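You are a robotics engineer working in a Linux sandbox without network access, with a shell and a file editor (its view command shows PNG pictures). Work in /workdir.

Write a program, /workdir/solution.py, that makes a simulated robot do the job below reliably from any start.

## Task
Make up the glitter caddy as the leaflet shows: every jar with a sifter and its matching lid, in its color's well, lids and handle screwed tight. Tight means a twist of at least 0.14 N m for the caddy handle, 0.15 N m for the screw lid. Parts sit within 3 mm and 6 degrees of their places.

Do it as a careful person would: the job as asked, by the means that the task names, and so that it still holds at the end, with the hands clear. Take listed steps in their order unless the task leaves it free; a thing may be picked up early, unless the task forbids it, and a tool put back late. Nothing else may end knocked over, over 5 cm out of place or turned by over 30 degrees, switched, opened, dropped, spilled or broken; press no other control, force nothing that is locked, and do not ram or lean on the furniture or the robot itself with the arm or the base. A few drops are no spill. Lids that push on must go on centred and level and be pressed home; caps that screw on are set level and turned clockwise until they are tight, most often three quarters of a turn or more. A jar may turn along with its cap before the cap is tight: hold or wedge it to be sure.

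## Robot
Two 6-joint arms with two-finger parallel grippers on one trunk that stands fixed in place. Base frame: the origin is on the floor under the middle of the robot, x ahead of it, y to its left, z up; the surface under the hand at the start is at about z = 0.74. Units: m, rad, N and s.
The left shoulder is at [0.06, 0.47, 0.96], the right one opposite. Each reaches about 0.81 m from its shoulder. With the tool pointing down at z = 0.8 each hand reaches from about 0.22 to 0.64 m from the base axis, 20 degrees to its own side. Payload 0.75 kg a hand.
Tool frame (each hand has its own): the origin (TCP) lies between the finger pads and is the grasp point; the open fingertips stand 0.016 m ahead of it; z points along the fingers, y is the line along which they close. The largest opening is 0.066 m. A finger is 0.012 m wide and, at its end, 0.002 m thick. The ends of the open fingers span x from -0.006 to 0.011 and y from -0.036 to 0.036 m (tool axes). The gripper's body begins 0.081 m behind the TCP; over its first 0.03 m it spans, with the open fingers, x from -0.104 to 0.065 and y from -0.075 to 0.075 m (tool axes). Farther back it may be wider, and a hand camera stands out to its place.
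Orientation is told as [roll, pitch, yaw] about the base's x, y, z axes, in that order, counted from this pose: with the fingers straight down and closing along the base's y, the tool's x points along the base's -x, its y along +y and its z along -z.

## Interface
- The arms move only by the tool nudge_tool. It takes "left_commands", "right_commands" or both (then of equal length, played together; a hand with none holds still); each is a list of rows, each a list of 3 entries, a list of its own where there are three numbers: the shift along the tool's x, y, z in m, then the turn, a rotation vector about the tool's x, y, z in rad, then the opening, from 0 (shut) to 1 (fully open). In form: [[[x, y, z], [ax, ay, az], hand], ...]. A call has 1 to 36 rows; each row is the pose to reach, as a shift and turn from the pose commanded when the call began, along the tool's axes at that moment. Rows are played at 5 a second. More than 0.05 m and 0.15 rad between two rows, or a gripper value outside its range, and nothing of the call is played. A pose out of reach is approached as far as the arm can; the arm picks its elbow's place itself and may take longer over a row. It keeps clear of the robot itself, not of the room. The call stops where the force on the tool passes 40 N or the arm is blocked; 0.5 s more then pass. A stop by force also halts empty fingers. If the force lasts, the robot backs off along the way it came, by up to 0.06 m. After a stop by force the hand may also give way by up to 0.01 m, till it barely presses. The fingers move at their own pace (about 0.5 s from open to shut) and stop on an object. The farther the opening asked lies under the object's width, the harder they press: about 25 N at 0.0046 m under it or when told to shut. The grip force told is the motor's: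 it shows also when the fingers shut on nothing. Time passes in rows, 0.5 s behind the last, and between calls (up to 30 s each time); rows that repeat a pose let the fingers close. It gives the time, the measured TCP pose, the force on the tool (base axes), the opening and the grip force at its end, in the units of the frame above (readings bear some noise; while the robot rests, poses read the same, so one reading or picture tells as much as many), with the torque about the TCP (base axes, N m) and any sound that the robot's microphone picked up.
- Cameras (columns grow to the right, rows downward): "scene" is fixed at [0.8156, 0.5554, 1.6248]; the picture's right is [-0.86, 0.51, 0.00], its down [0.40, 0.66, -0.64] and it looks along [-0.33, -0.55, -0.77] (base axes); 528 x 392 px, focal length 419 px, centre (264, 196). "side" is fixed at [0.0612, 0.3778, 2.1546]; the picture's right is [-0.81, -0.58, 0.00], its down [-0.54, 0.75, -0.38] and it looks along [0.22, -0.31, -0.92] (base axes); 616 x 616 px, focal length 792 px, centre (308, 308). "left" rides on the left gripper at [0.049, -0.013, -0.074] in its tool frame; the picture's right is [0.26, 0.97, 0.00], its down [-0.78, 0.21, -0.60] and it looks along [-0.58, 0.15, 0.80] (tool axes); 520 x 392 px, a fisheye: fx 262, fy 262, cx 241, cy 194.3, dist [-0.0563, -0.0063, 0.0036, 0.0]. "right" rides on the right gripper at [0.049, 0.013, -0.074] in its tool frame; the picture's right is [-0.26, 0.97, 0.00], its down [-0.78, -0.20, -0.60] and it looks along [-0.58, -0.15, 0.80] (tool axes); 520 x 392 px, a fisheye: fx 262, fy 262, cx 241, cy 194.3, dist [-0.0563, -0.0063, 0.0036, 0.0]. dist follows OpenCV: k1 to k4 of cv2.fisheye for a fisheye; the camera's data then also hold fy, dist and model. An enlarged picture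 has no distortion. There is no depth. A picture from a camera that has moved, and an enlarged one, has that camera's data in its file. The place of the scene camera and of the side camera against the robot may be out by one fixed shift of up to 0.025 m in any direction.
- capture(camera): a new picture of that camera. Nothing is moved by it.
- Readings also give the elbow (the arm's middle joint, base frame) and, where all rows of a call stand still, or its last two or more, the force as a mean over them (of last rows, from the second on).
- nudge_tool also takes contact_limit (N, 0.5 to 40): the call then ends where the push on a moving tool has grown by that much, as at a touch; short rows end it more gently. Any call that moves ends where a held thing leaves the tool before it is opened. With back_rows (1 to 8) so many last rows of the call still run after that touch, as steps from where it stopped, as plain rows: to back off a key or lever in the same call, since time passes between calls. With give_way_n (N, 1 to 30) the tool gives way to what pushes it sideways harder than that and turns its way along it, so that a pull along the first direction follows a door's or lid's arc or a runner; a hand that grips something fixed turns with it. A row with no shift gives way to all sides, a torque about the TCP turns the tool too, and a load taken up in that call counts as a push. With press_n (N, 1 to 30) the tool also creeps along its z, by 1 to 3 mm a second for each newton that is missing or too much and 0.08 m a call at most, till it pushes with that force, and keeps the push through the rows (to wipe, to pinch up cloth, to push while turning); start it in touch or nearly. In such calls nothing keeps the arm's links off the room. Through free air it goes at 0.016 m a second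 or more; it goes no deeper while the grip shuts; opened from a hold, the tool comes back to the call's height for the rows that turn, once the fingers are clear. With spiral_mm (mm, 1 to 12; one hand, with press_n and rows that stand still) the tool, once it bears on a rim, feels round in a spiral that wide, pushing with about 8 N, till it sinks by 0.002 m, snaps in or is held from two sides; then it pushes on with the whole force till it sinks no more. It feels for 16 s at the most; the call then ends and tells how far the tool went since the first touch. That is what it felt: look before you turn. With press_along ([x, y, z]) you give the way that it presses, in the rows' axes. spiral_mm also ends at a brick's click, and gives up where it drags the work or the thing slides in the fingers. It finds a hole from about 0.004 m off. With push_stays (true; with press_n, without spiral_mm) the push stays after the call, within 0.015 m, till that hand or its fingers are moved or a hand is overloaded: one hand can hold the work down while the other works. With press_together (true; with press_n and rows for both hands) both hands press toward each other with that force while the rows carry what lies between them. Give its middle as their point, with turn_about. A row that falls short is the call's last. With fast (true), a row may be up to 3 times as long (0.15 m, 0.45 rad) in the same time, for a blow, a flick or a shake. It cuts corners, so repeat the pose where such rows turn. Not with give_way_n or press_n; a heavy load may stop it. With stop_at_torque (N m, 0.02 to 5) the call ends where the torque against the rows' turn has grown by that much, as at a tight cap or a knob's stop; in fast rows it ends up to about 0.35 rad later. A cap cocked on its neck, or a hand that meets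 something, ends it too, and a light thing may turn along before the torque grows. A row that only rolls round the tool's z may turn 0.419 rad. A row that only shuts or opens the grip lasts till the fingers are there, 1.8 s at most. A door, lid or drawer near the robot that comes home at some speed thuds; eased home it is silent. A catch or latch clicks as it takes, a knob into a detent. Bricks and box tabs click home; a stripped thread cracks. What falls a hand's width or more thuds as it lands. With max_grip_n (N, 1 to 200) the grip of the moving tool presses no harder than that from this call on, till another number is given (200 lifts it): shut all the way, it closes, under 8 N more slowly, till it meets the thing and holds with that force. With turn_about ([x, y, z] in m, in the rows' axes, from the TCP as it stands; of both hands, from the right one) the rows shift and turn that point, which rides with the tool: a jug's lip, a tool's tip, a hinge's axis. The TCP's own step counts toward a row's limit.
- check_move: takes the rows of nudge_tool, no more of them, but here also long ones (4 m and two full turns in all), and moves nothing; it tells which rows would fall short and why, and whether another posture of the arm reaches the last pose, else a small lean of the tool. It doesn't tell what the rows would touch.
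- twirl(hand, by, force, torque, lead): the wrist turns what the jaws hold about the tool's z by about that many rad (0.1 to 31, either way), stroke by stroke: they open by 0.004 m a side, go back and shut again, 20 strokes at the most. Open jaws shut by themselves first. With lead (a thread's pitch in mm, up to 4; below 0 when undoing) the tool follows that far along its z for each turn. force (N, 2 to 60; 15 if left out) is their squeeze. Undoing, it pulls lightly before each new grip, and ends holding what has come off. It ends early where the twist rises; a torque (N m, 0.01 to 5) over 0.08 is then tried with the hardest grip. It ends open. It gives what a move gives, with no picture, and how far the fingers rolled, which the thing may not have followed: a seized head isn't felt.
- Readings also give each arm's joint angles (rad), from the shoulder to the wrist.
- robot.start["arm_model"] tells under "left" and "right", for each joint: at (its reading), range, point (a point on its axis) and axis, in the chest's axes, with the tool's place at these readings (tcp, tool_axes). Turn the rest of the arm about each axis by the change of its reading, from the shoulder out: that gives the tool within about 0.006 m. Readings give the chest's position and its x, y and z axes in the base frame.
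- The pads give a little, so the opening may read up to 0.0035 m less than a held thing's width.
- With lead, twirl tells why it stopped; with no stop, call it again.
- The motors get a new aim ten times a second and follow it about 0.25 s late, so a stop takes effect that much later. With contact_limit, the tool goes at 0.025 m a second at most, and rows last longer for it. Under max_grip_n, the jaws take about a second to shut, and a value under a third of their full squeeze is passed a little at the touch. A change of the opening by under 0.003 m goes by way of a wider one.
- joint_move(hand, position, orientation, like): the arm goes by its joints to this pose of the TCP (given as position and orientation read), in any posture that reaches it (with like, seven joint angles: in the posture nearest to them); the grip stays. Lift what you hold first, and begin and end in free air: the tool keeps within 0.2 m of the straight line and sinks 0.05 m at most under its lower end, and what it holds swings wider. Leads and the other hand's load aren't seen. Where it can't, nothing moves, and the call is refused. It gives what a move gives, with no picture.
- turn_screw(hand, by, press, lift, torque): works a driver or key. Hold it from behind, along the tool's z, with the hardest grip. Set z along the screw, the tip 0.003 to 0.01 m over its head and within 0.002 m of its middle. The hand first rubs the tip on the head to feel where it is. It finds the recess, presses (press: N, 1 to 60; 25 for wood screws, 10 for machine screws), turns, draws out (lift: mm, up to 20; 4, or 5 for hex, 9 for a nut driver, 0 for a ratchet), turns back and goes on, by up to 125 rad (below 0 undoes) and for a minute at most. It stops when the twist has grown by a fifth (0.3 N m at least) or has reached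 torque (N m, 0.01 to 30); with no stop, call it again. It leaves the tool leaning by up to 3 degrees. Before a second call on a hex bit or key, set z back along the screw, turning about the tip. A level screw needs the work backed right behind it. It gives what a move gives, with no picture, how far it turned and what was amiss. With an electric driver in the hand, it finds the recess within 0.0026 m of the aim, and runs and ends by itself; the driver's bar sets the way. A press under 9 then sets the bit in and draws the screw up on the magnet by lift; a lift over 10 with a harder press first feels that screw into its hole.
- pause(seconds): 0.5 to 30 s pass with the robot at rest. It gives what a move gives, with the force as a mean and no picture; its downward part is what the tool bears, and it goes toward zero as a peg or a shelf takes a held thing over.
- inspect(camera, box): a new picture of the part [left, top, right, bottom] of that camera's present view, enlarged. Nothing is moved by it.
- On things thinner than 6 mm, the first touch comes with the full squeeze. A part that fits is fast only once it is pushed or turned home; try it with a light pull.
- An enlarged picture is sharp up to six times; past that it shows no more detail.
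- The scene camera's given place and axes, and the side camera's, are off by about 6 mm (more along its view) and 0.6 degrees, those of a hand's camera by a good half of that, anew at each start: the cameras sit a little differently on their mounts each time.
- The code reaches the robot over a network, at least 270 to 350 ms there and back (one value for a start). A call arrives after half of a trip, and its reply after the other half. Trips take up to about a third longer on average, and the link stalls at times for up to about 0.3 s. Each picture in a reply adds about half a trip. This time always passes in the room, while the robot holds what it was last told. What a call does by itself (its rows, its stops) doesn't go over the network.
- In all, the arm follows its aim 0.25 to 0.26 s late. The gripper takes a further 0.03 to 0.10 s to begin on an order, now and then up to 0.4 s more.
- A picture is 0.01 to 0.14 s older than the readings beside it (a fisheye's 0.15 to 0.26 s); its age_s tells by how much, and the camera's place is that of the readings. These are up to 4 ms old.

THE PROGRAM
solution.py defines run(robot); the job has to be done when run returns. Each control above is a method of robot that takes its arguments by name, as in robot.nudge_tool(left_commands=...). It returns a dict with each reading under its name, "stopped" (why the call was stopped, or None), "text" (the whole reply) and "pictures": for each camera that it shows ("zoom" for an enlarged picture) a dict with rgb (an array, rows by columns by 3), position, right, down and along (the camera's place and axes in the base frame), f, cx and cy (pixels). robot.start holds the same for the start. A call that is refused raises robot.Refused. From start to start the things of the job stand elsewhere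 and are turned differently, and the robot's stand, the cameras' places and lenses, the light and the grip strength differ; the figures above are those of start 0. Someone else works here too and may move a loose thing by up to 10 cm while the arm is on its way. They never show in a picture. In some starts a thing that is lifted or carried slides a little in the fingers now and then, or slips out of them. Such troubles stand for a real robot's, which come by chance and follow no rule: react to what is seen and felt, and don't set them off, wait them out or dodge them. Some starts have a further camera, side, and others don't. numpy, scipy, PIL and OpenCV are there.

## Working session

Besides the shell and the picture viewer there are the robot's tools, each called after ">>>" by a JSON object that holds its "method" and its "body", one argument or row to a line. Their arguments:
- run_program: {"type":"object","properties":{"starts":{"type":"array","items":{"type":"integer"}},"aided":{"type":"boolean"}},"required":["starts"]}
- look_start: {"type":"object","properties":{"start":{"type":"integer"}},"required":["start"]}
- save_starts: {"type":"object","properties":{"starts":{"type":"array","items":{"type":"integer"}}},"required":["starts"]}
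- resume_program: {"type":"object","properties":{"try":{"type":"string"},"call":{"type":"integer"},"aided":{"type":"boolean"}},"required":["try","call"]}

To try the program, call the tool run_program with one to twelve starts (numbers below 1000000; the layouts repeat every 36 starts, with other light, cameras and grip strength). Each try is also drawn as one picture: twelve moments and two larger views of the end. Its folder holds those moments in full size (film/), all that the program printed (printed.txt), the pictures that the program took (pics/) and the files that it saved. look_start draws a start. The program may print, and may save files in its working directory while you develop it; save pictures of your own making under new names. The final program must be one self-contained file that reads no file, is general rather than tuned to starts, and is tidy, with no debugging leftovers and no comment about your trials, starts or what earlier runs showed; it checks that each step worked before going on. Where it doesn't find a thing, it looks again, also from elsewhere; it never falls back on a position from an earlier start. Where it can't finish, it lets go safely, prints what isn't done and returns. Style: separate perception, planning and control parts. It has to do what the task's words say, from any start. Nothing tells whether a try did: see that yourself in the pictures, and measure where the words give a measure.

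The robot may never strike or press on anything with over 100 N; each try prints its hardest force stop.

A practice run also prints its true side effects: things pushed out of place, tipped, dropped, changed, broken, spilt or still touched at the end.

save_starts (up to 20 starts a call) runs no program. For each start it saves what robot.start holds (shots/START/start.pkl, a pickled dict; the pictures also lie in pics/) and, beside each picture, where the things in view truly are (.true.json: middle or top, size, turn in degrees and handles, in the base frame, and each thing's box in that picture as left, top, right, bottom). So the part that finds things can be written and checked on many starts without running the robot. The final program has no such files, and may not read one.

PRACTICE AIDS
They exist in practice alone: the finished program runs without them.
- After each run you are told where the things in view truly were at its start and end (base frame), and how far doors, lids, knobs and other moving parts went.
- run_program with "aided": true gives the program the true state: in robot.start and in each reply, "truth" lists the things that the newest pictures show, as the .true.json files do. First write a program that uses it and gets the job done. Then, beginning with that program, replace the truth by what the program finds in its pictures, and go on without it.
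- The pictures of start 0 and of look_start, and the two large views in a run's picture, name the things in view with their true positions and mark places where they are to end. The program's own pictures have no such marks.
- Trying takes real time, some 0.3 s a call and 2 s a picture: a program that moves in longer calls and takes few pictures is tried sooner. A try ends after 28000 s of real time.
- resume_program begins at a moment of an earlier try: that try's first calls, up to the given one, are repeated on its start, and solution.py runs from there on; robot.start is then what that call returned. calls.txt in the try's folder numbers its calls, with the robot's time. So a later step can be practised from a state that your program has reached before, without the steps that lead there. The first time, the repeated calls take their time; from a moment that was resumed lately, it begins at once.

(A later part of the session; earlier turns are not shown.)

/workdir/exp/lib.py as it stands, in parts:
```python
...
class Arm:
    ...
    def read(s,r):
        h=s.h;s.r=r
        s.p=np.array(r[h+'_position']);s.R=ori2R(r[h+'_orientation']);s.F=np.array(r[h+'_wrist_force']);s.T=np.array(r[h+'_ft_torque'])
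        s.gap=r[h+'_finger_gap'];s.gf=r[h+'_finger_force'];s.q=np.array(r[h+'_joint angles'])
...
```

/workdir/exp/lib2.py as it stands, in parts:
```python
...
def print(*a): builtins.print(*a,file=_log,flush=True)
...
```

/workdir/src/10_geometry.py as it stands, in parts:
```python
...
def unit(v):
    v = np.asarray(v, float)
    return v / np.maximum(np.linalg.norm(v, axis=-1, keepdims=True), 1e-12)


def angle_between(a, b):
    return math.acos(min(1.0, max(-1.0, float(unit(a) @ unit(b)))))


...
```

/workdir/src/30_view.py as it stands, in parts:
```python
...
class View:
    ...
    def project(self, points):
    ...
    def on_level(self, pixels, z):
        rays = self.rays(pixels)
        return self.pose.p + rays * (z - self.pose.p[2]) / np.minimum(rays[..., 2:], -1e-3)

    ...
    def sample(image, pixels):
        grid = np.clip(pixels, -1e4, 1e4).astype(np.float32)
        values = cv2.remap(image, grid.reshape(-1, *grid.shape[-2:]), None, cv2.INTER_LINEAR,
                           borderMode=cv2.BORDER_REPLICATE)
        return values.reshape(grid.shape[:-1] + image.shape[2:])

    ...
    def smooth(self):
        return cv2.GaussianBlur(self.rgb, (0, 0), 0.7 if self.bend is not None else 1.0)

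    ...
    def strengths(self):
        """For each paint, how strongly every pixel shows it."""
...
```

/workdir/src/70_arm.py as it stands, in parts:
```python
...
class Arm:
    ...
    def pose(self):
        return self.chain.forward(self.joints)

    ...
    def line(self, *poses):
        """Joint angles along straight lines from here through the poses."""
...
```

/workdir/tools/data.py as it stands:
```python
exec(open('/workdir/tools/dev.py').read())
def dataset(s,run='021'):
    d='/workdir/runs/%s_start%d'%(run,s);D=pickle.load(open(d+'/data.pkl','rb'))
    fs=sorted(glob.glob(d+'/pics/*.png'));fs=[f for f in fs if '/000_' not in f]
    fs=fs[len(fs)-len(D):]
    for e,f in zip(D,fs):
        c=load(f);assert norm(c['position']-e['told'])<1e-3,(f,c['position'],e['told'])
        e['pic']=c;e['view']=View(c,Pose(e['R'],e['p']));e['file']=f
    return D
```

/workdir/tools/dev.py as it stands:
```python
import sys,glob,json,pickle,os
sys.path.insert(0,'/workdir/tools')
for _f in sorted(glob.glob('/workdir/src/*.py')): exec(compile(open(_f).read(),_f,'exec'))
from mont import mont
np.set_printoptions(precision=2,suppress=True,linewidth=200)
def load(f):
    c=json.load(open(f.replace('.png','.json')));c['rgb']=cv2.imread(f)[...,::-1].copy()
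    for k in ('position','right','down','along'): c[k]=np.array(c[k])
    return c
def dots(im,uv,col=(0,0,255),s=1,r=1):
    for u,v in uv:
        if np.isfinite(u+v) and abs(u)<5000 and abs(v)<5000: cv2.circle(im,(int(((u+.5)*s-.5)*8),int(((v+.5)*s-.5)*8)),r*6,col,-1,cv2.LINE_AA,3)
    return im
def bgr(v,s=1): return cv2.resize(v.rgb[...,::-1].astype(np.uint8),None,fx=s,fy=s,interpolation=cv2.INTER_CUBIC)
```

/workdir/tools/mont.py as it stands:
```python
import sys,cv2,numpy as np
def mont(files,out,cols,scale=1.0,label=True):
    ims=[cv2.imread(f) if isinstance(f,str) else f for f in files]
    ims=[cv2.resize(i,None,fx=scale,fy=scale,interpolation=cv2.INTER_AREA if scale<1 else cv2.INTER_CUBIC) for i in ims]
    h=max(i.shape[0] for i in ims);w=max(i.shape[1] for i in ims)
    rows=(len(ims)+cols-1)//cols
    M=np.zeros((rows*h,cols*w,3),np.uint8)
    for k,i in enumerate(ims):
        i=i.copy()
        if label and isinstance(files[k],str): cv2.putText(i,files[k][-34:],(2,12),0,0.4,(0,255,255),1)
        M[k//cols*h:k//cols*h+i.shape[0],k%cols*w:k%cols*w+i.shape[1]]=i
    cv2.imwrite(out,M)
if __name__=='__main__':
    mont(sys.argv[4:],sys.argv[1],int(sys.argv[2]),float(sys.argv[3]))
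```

View /workdir/view/a.png

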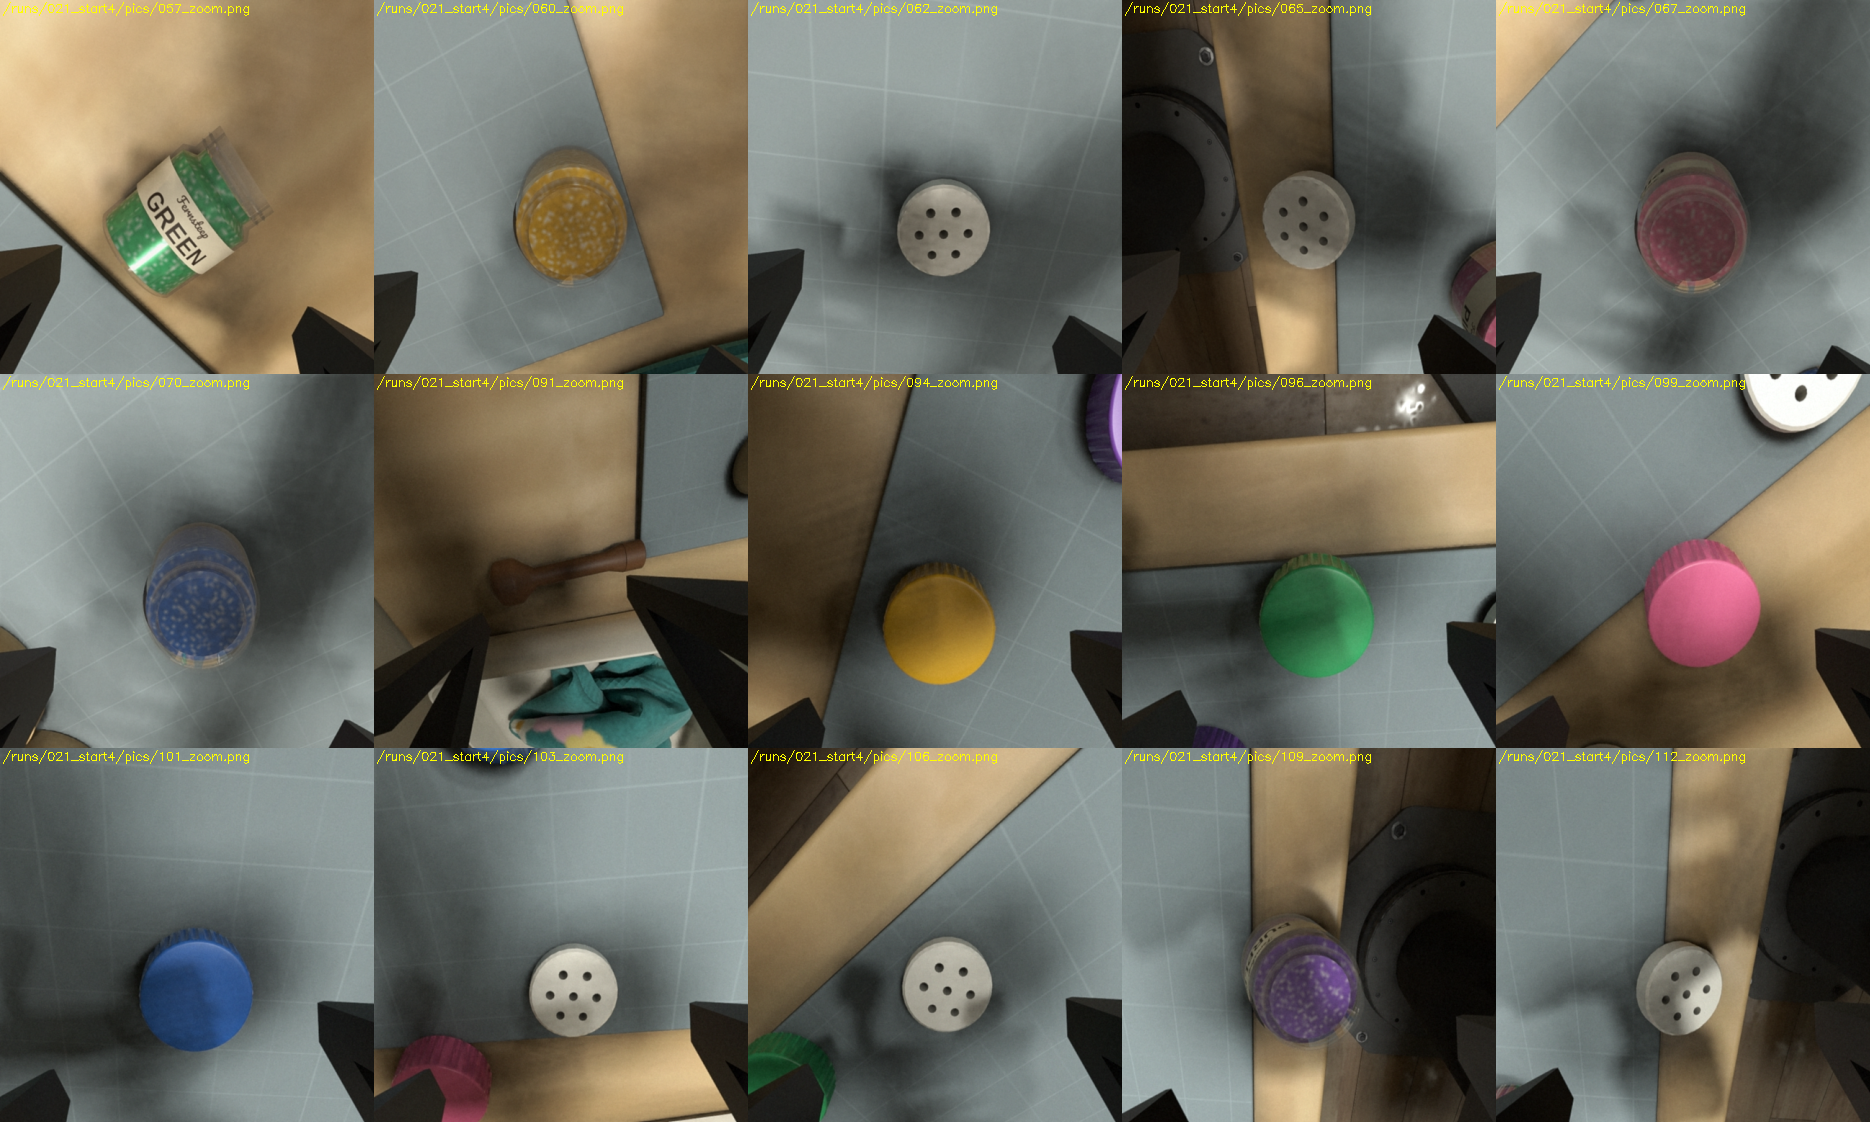

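```bash
cd /workdir && for d in runs/0{10,11,12,13,14,15,16,17,18,19,20}_*; do echo $d $(ls $d/pics 2>/dev/null| grep png | grep -v ^000 | tr '\n' ' '); done
```

```text
runs/010_start10 006_zoom.png 008_zoom.png 012_zoom.png 016_zoom.png 020_zoom.png 023_zoom.png 030_zoom.png 034_zoom.png 037_zoom.png 039_zoom.png 043_zoom.png 046_zoom.png
runs/010_start18 006_zoom.png 008_zoom.png 011_zoom.png 015_zoom.png 019_zoom.png 022_zoom.png 029_zoom.png 033_zoom.png 036_zoom.png 038_zoom.png 042_zoom.png 045_zoom.png
runs/011_start18 025_zoom.png 032_zoom.png 042_zoom.png 053_zoom.png 063_zoom.png 081_zoom.png
runs/012_start18
runs/013_start18 072_zoom.png
runs/014_start18 072_zoom.png 096_zoom.png
runs/015_start18 072_zoom.png 083_zoom.png 093_zoom.png
runs/016_start18
runs/017_start18
runs/018_start18
runs/019_start18 105_right.png 113_zoom.png 117_zoom.png
runs/020_start18 175_right.png
```

```bash
cd /workdir && python3 tools/mont.py view/a.png 4 0.9 runs/011_start18/pics/0{25,32,42,53,63,81}_zoom.png runs/015_start18/pics/0{72,83,93}_zoom.png runs/019_start18/pics/1{13,17}_zoom.png runs/019_start18/pics/105_right.png
```

```text
(no output)
```

View /workdir/view/a.png

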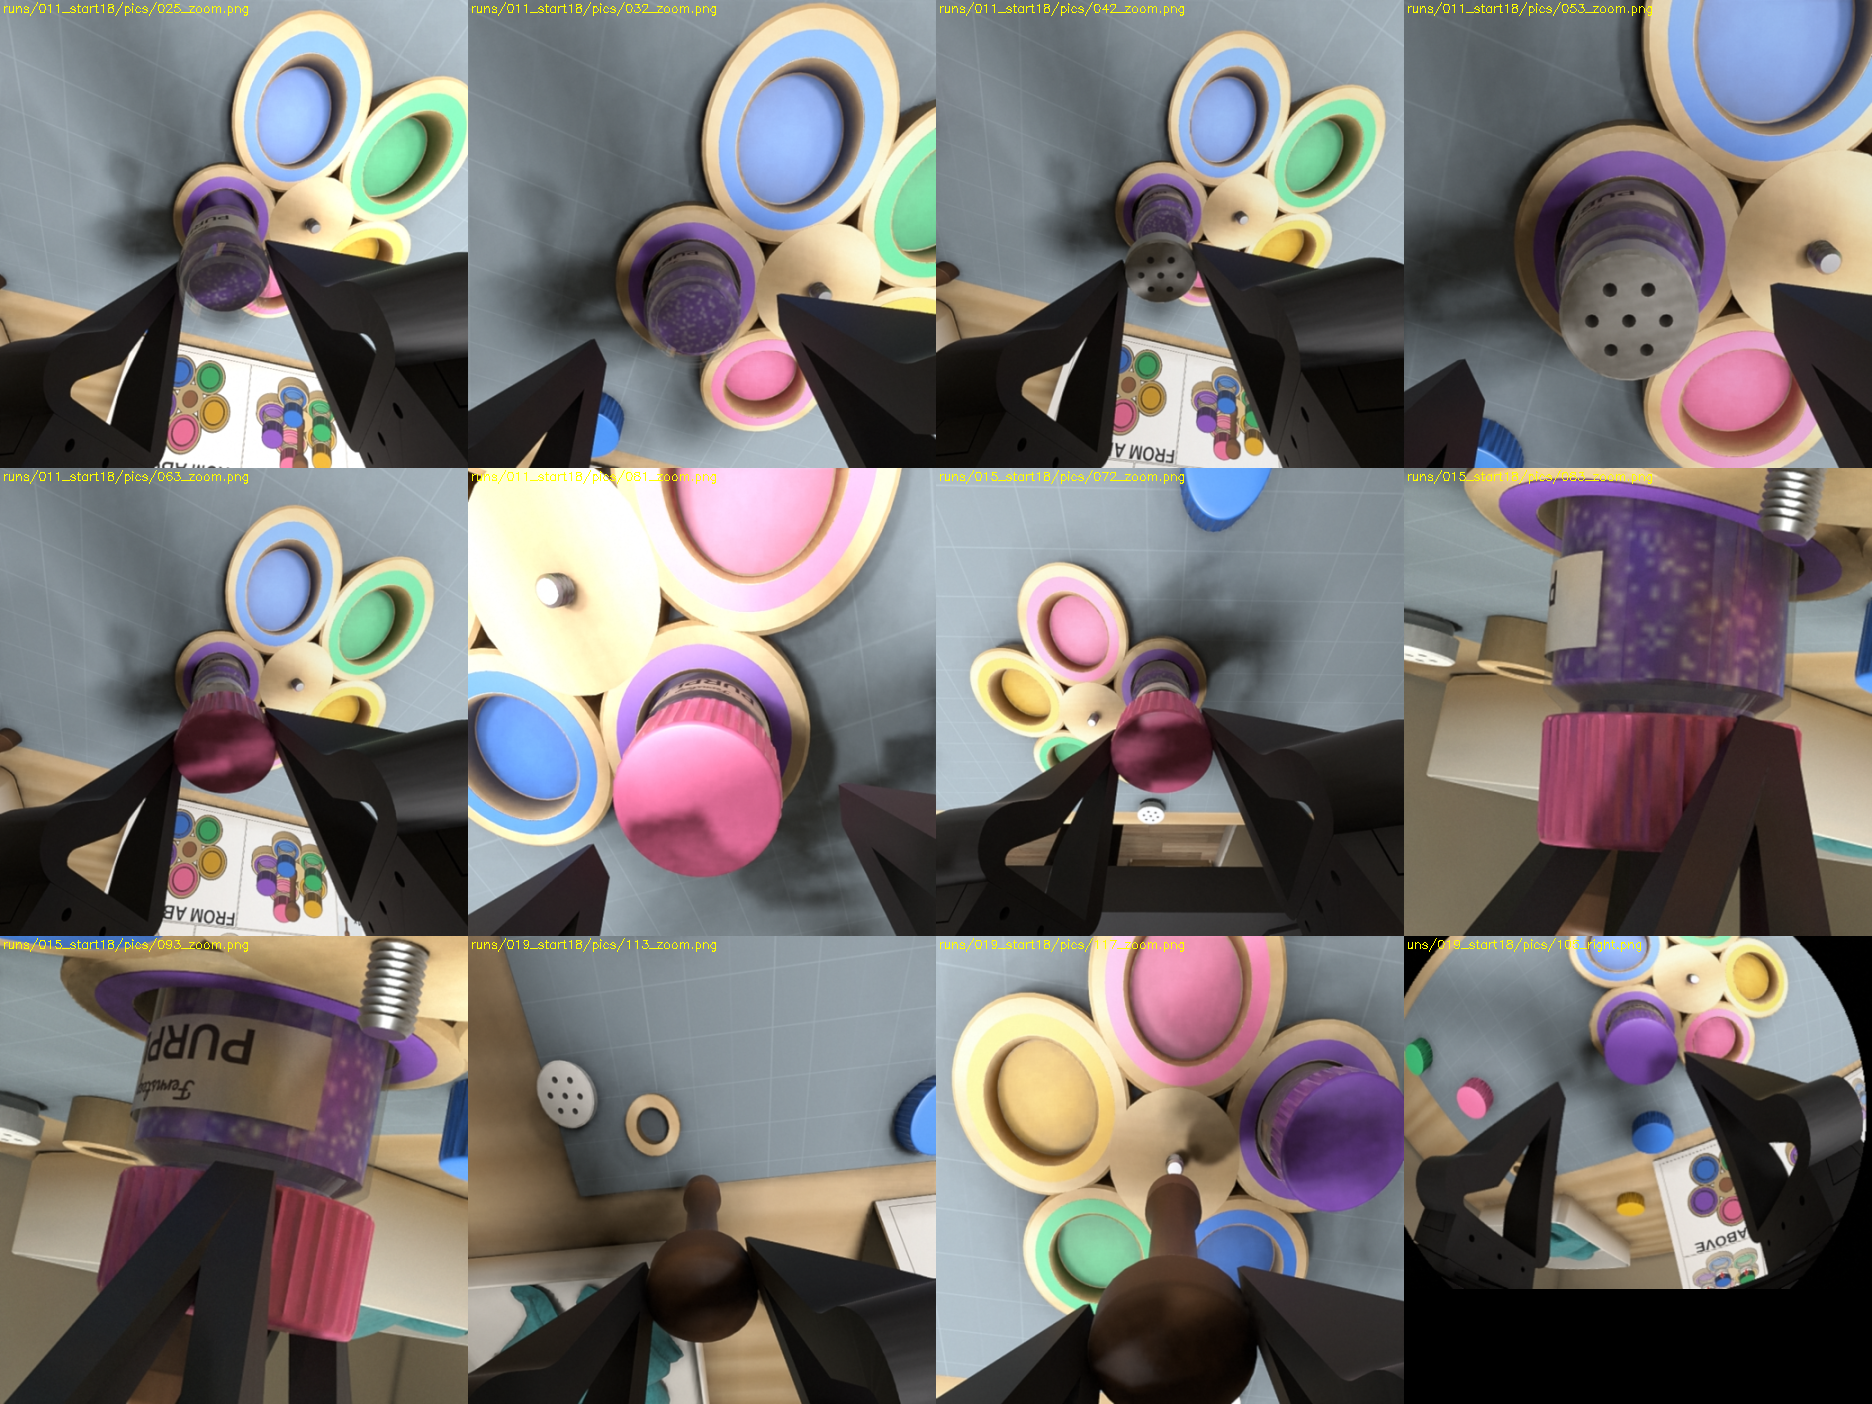

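```bash
cd /workdir && cat > tools/p1.py <<'E'
exec(open('/workdir/tools/data.py').read())
ims=[]
for s in (0,4,7,13,18,23):
    D=dataset(s)
    for d in D:
        if d['tag']=='caddy handle':
            v=d['view'];ims.append(bgr(v))
            a,b=v.chroma
            for m in (a/.8,b/1.2,v.strengths['brown']/.45,v.strengths['gold']/.45): ims.append(cv2.applyColorMap(np.clip(m*255,0,255).astype(np.uint8),cv2.COLORMAP_TURBO))
mont(ims,'view/a.png',5,.5)
E
python3 tools/p1.py
```

```text
(no output)
```

View /workdir/view/a.png

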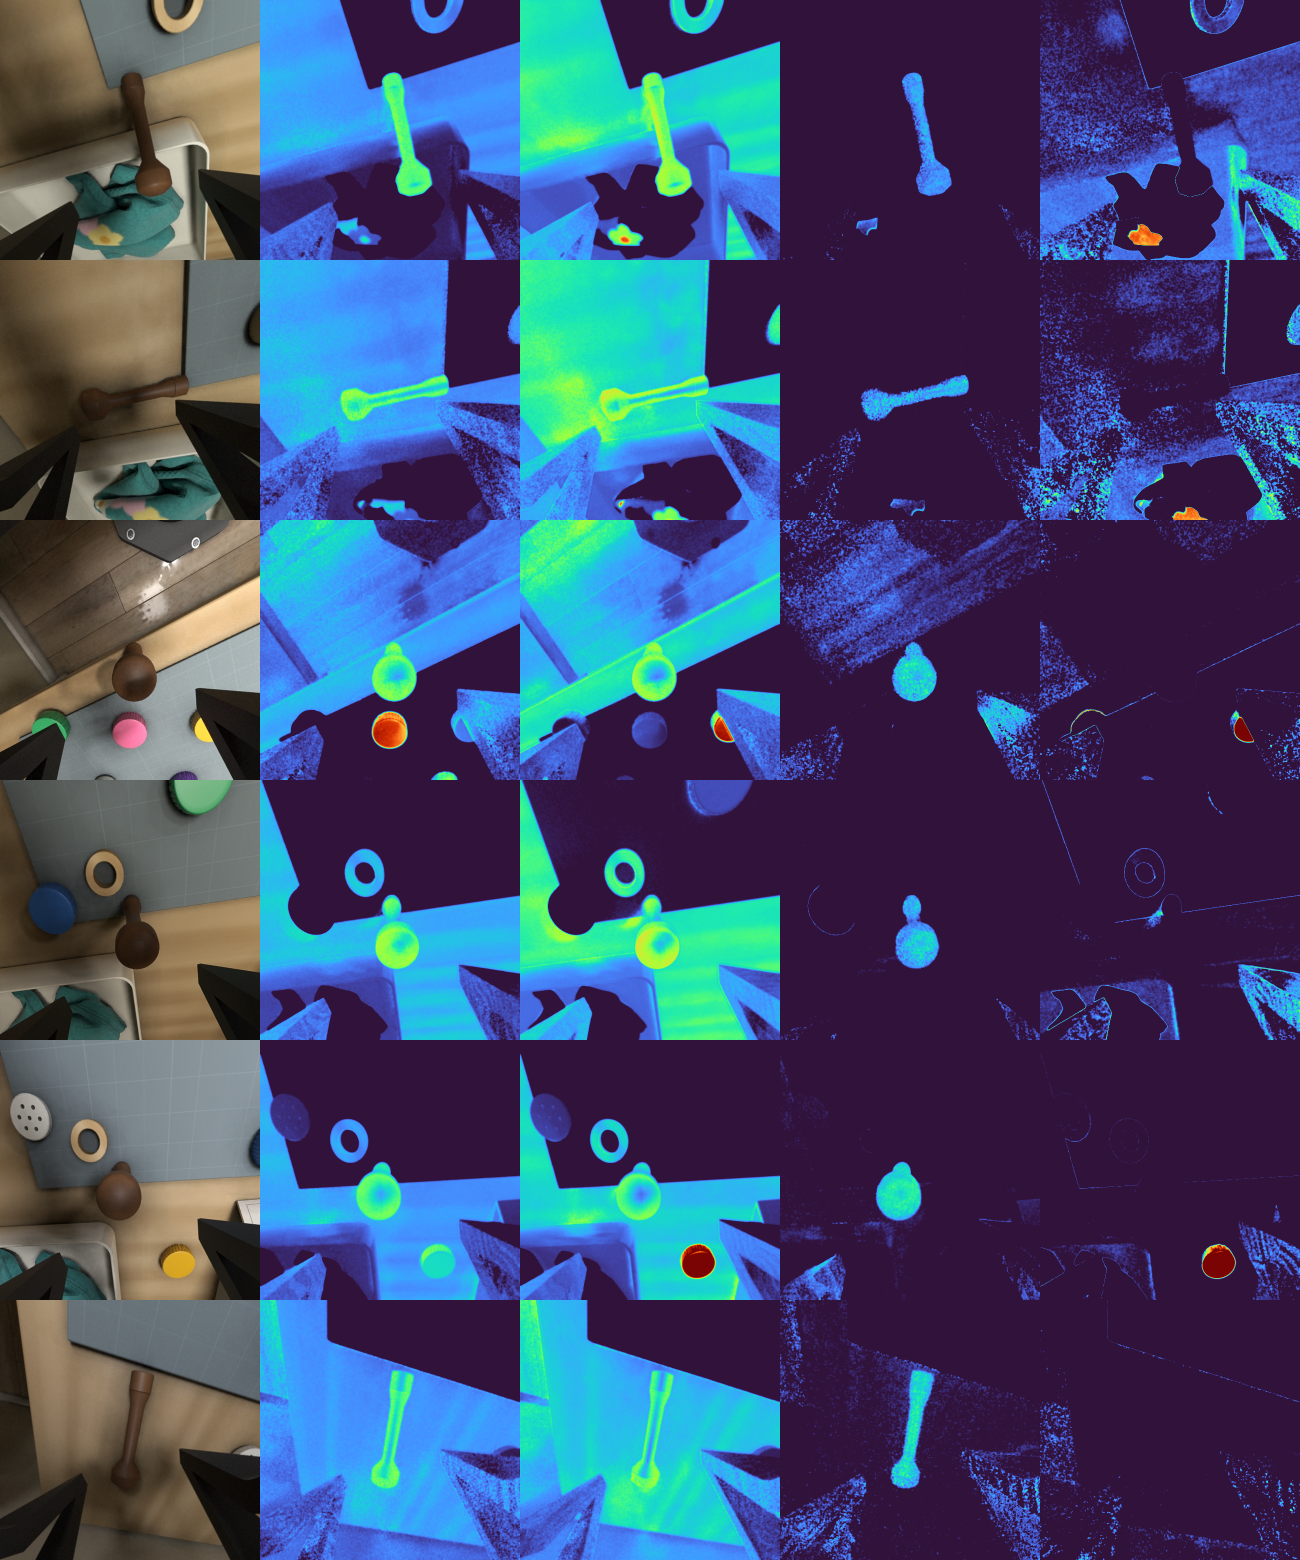

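```bash
cd /workdir && cat > tools/h1.py <<'E'
exec(open('/workdir/tools/data.py').read())
ims=[]
for s,ang in ((23,None),):
    d=[d for d in dataset(s) if d['tag']=='caddy handle'][0];v=d['view']
    print([t for t in d['truth'] if 'handle' in t['name']])
    m=cv2.GaussianBlur(v.strengths['brown'],(0,0),3)>.1;n,l,st,c=cv2.connectedComponentsWithStats(m.astype(np.uint8));k=l[260,250];print(k)
    yy,xx=np.nonzero(l==k);P=v.on_level(np.c_[xx,yy],.754);c=P.mean(0);ax=np.linalg.svd(P-c,full_matrices=False)[2][0];sd=unit(np.cross(ax,c-v.pose.p))
    print(angle_between(ax,c-v.pose.p)*57.3)
    u,w=np.meshgrid(np.arange(-.07,.07,.0001),np.arange(-.025,.025,.0001));im=v.sample(v.rgb,v.project(c+u[...,None]*ax+w[...,None]*sd))[...,::-1]
    im=(255*(im/200).clip(0,1)**.7).astype(np.uint8).copy()
    for x in range(0,1400,100): cv2.line(im,(x,0),(x,500),(255,255,0))
    for y in range(50,500,100): cv2.line(im,(0,y),(1400,y),(255,255,0))
    cv2.imwrite('view/a.png',im)
for s in (0,4,7,13,18,23):
    o=[]
    for d in dataset(s):
        if d['tag']=='survey':
            a,b=d['view'].chroma;m=(np.abs(a+.08)<.08)&(np.abs(b+.06)<.12)&(d['view'].smooth.min(2)>80)&(d['view'].smooth.max(2)<190)
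            if m.sum()>9000:o.append((np.median(a[m]),np.median(b[m])))
    print(s,np.array(o).T)
E
python3 tools/h1.py
```

```text
[{'name': 'caddy handle', 'centre': [0.403, -0.541, 0.754], 'size': [0.034, 0.034, 0.112], 'yaw': -174.0, 'tilt': 85, 'foot_top_z': [0.727, 0.781]}]
0
112.41581738314427
0 [[-0.09 -0.09 -0.09 -0.08 -0.09 -0.09 -0.09 -0.09 -0.09 -0.09]
 [-0.06 -0.06 -0.06 -0.06 -0.04 -0.04 -0.04 -0.04 -0.04 -0.04]]
4 [[-0.06 -0.06 -0.06 -0.06 -0.08 -0.08 -0.08 -0.08 -0.08 -0.08]
 [-0.01 -0.01 -0.01 -0.01 -0.03 -0.03 -0.04 -0.04 -0.03 -0.03]]
7 [[-0.07 -0.07 -0.06 -0.06 -0.06 -0.06 -0.06 -0.06 -0.06 -0.06]
 [-0.03 -0.03 -0.03 -0.03 -0.03 -0.03 -0.04 -0.03 -0.03 -0.03]]
13 [[-0.12 -0.12 -0.12 -0.12 -0.05 -0.05 -0.04 -0.04 -0.05 -0.05]
 [-0.06 -0.06 -0.06 -0.06  0.    0.    0.01  0.01  0.    0.  ]]
18 [[-0.09 -0.09 -0.09 -0.09 -0.08 -0.08 -0.08 -0.08 -0.08 -0.08]
 [-0.06 -0.06 -0.06 -0.06 -0.08 -0.08 -0.08 -0.08 -0.08 -0.08]]
23 [[-0.1  -0.1  -0.1  -0.1  -0.09 -0.09 -0.08 -0.08 -0.09 -0.09]
 [-0.11 -0.11 -0.12 -0.11 -0.1  -0.1  -0.09 -0.09 -0.09 -0.1 ]]
```

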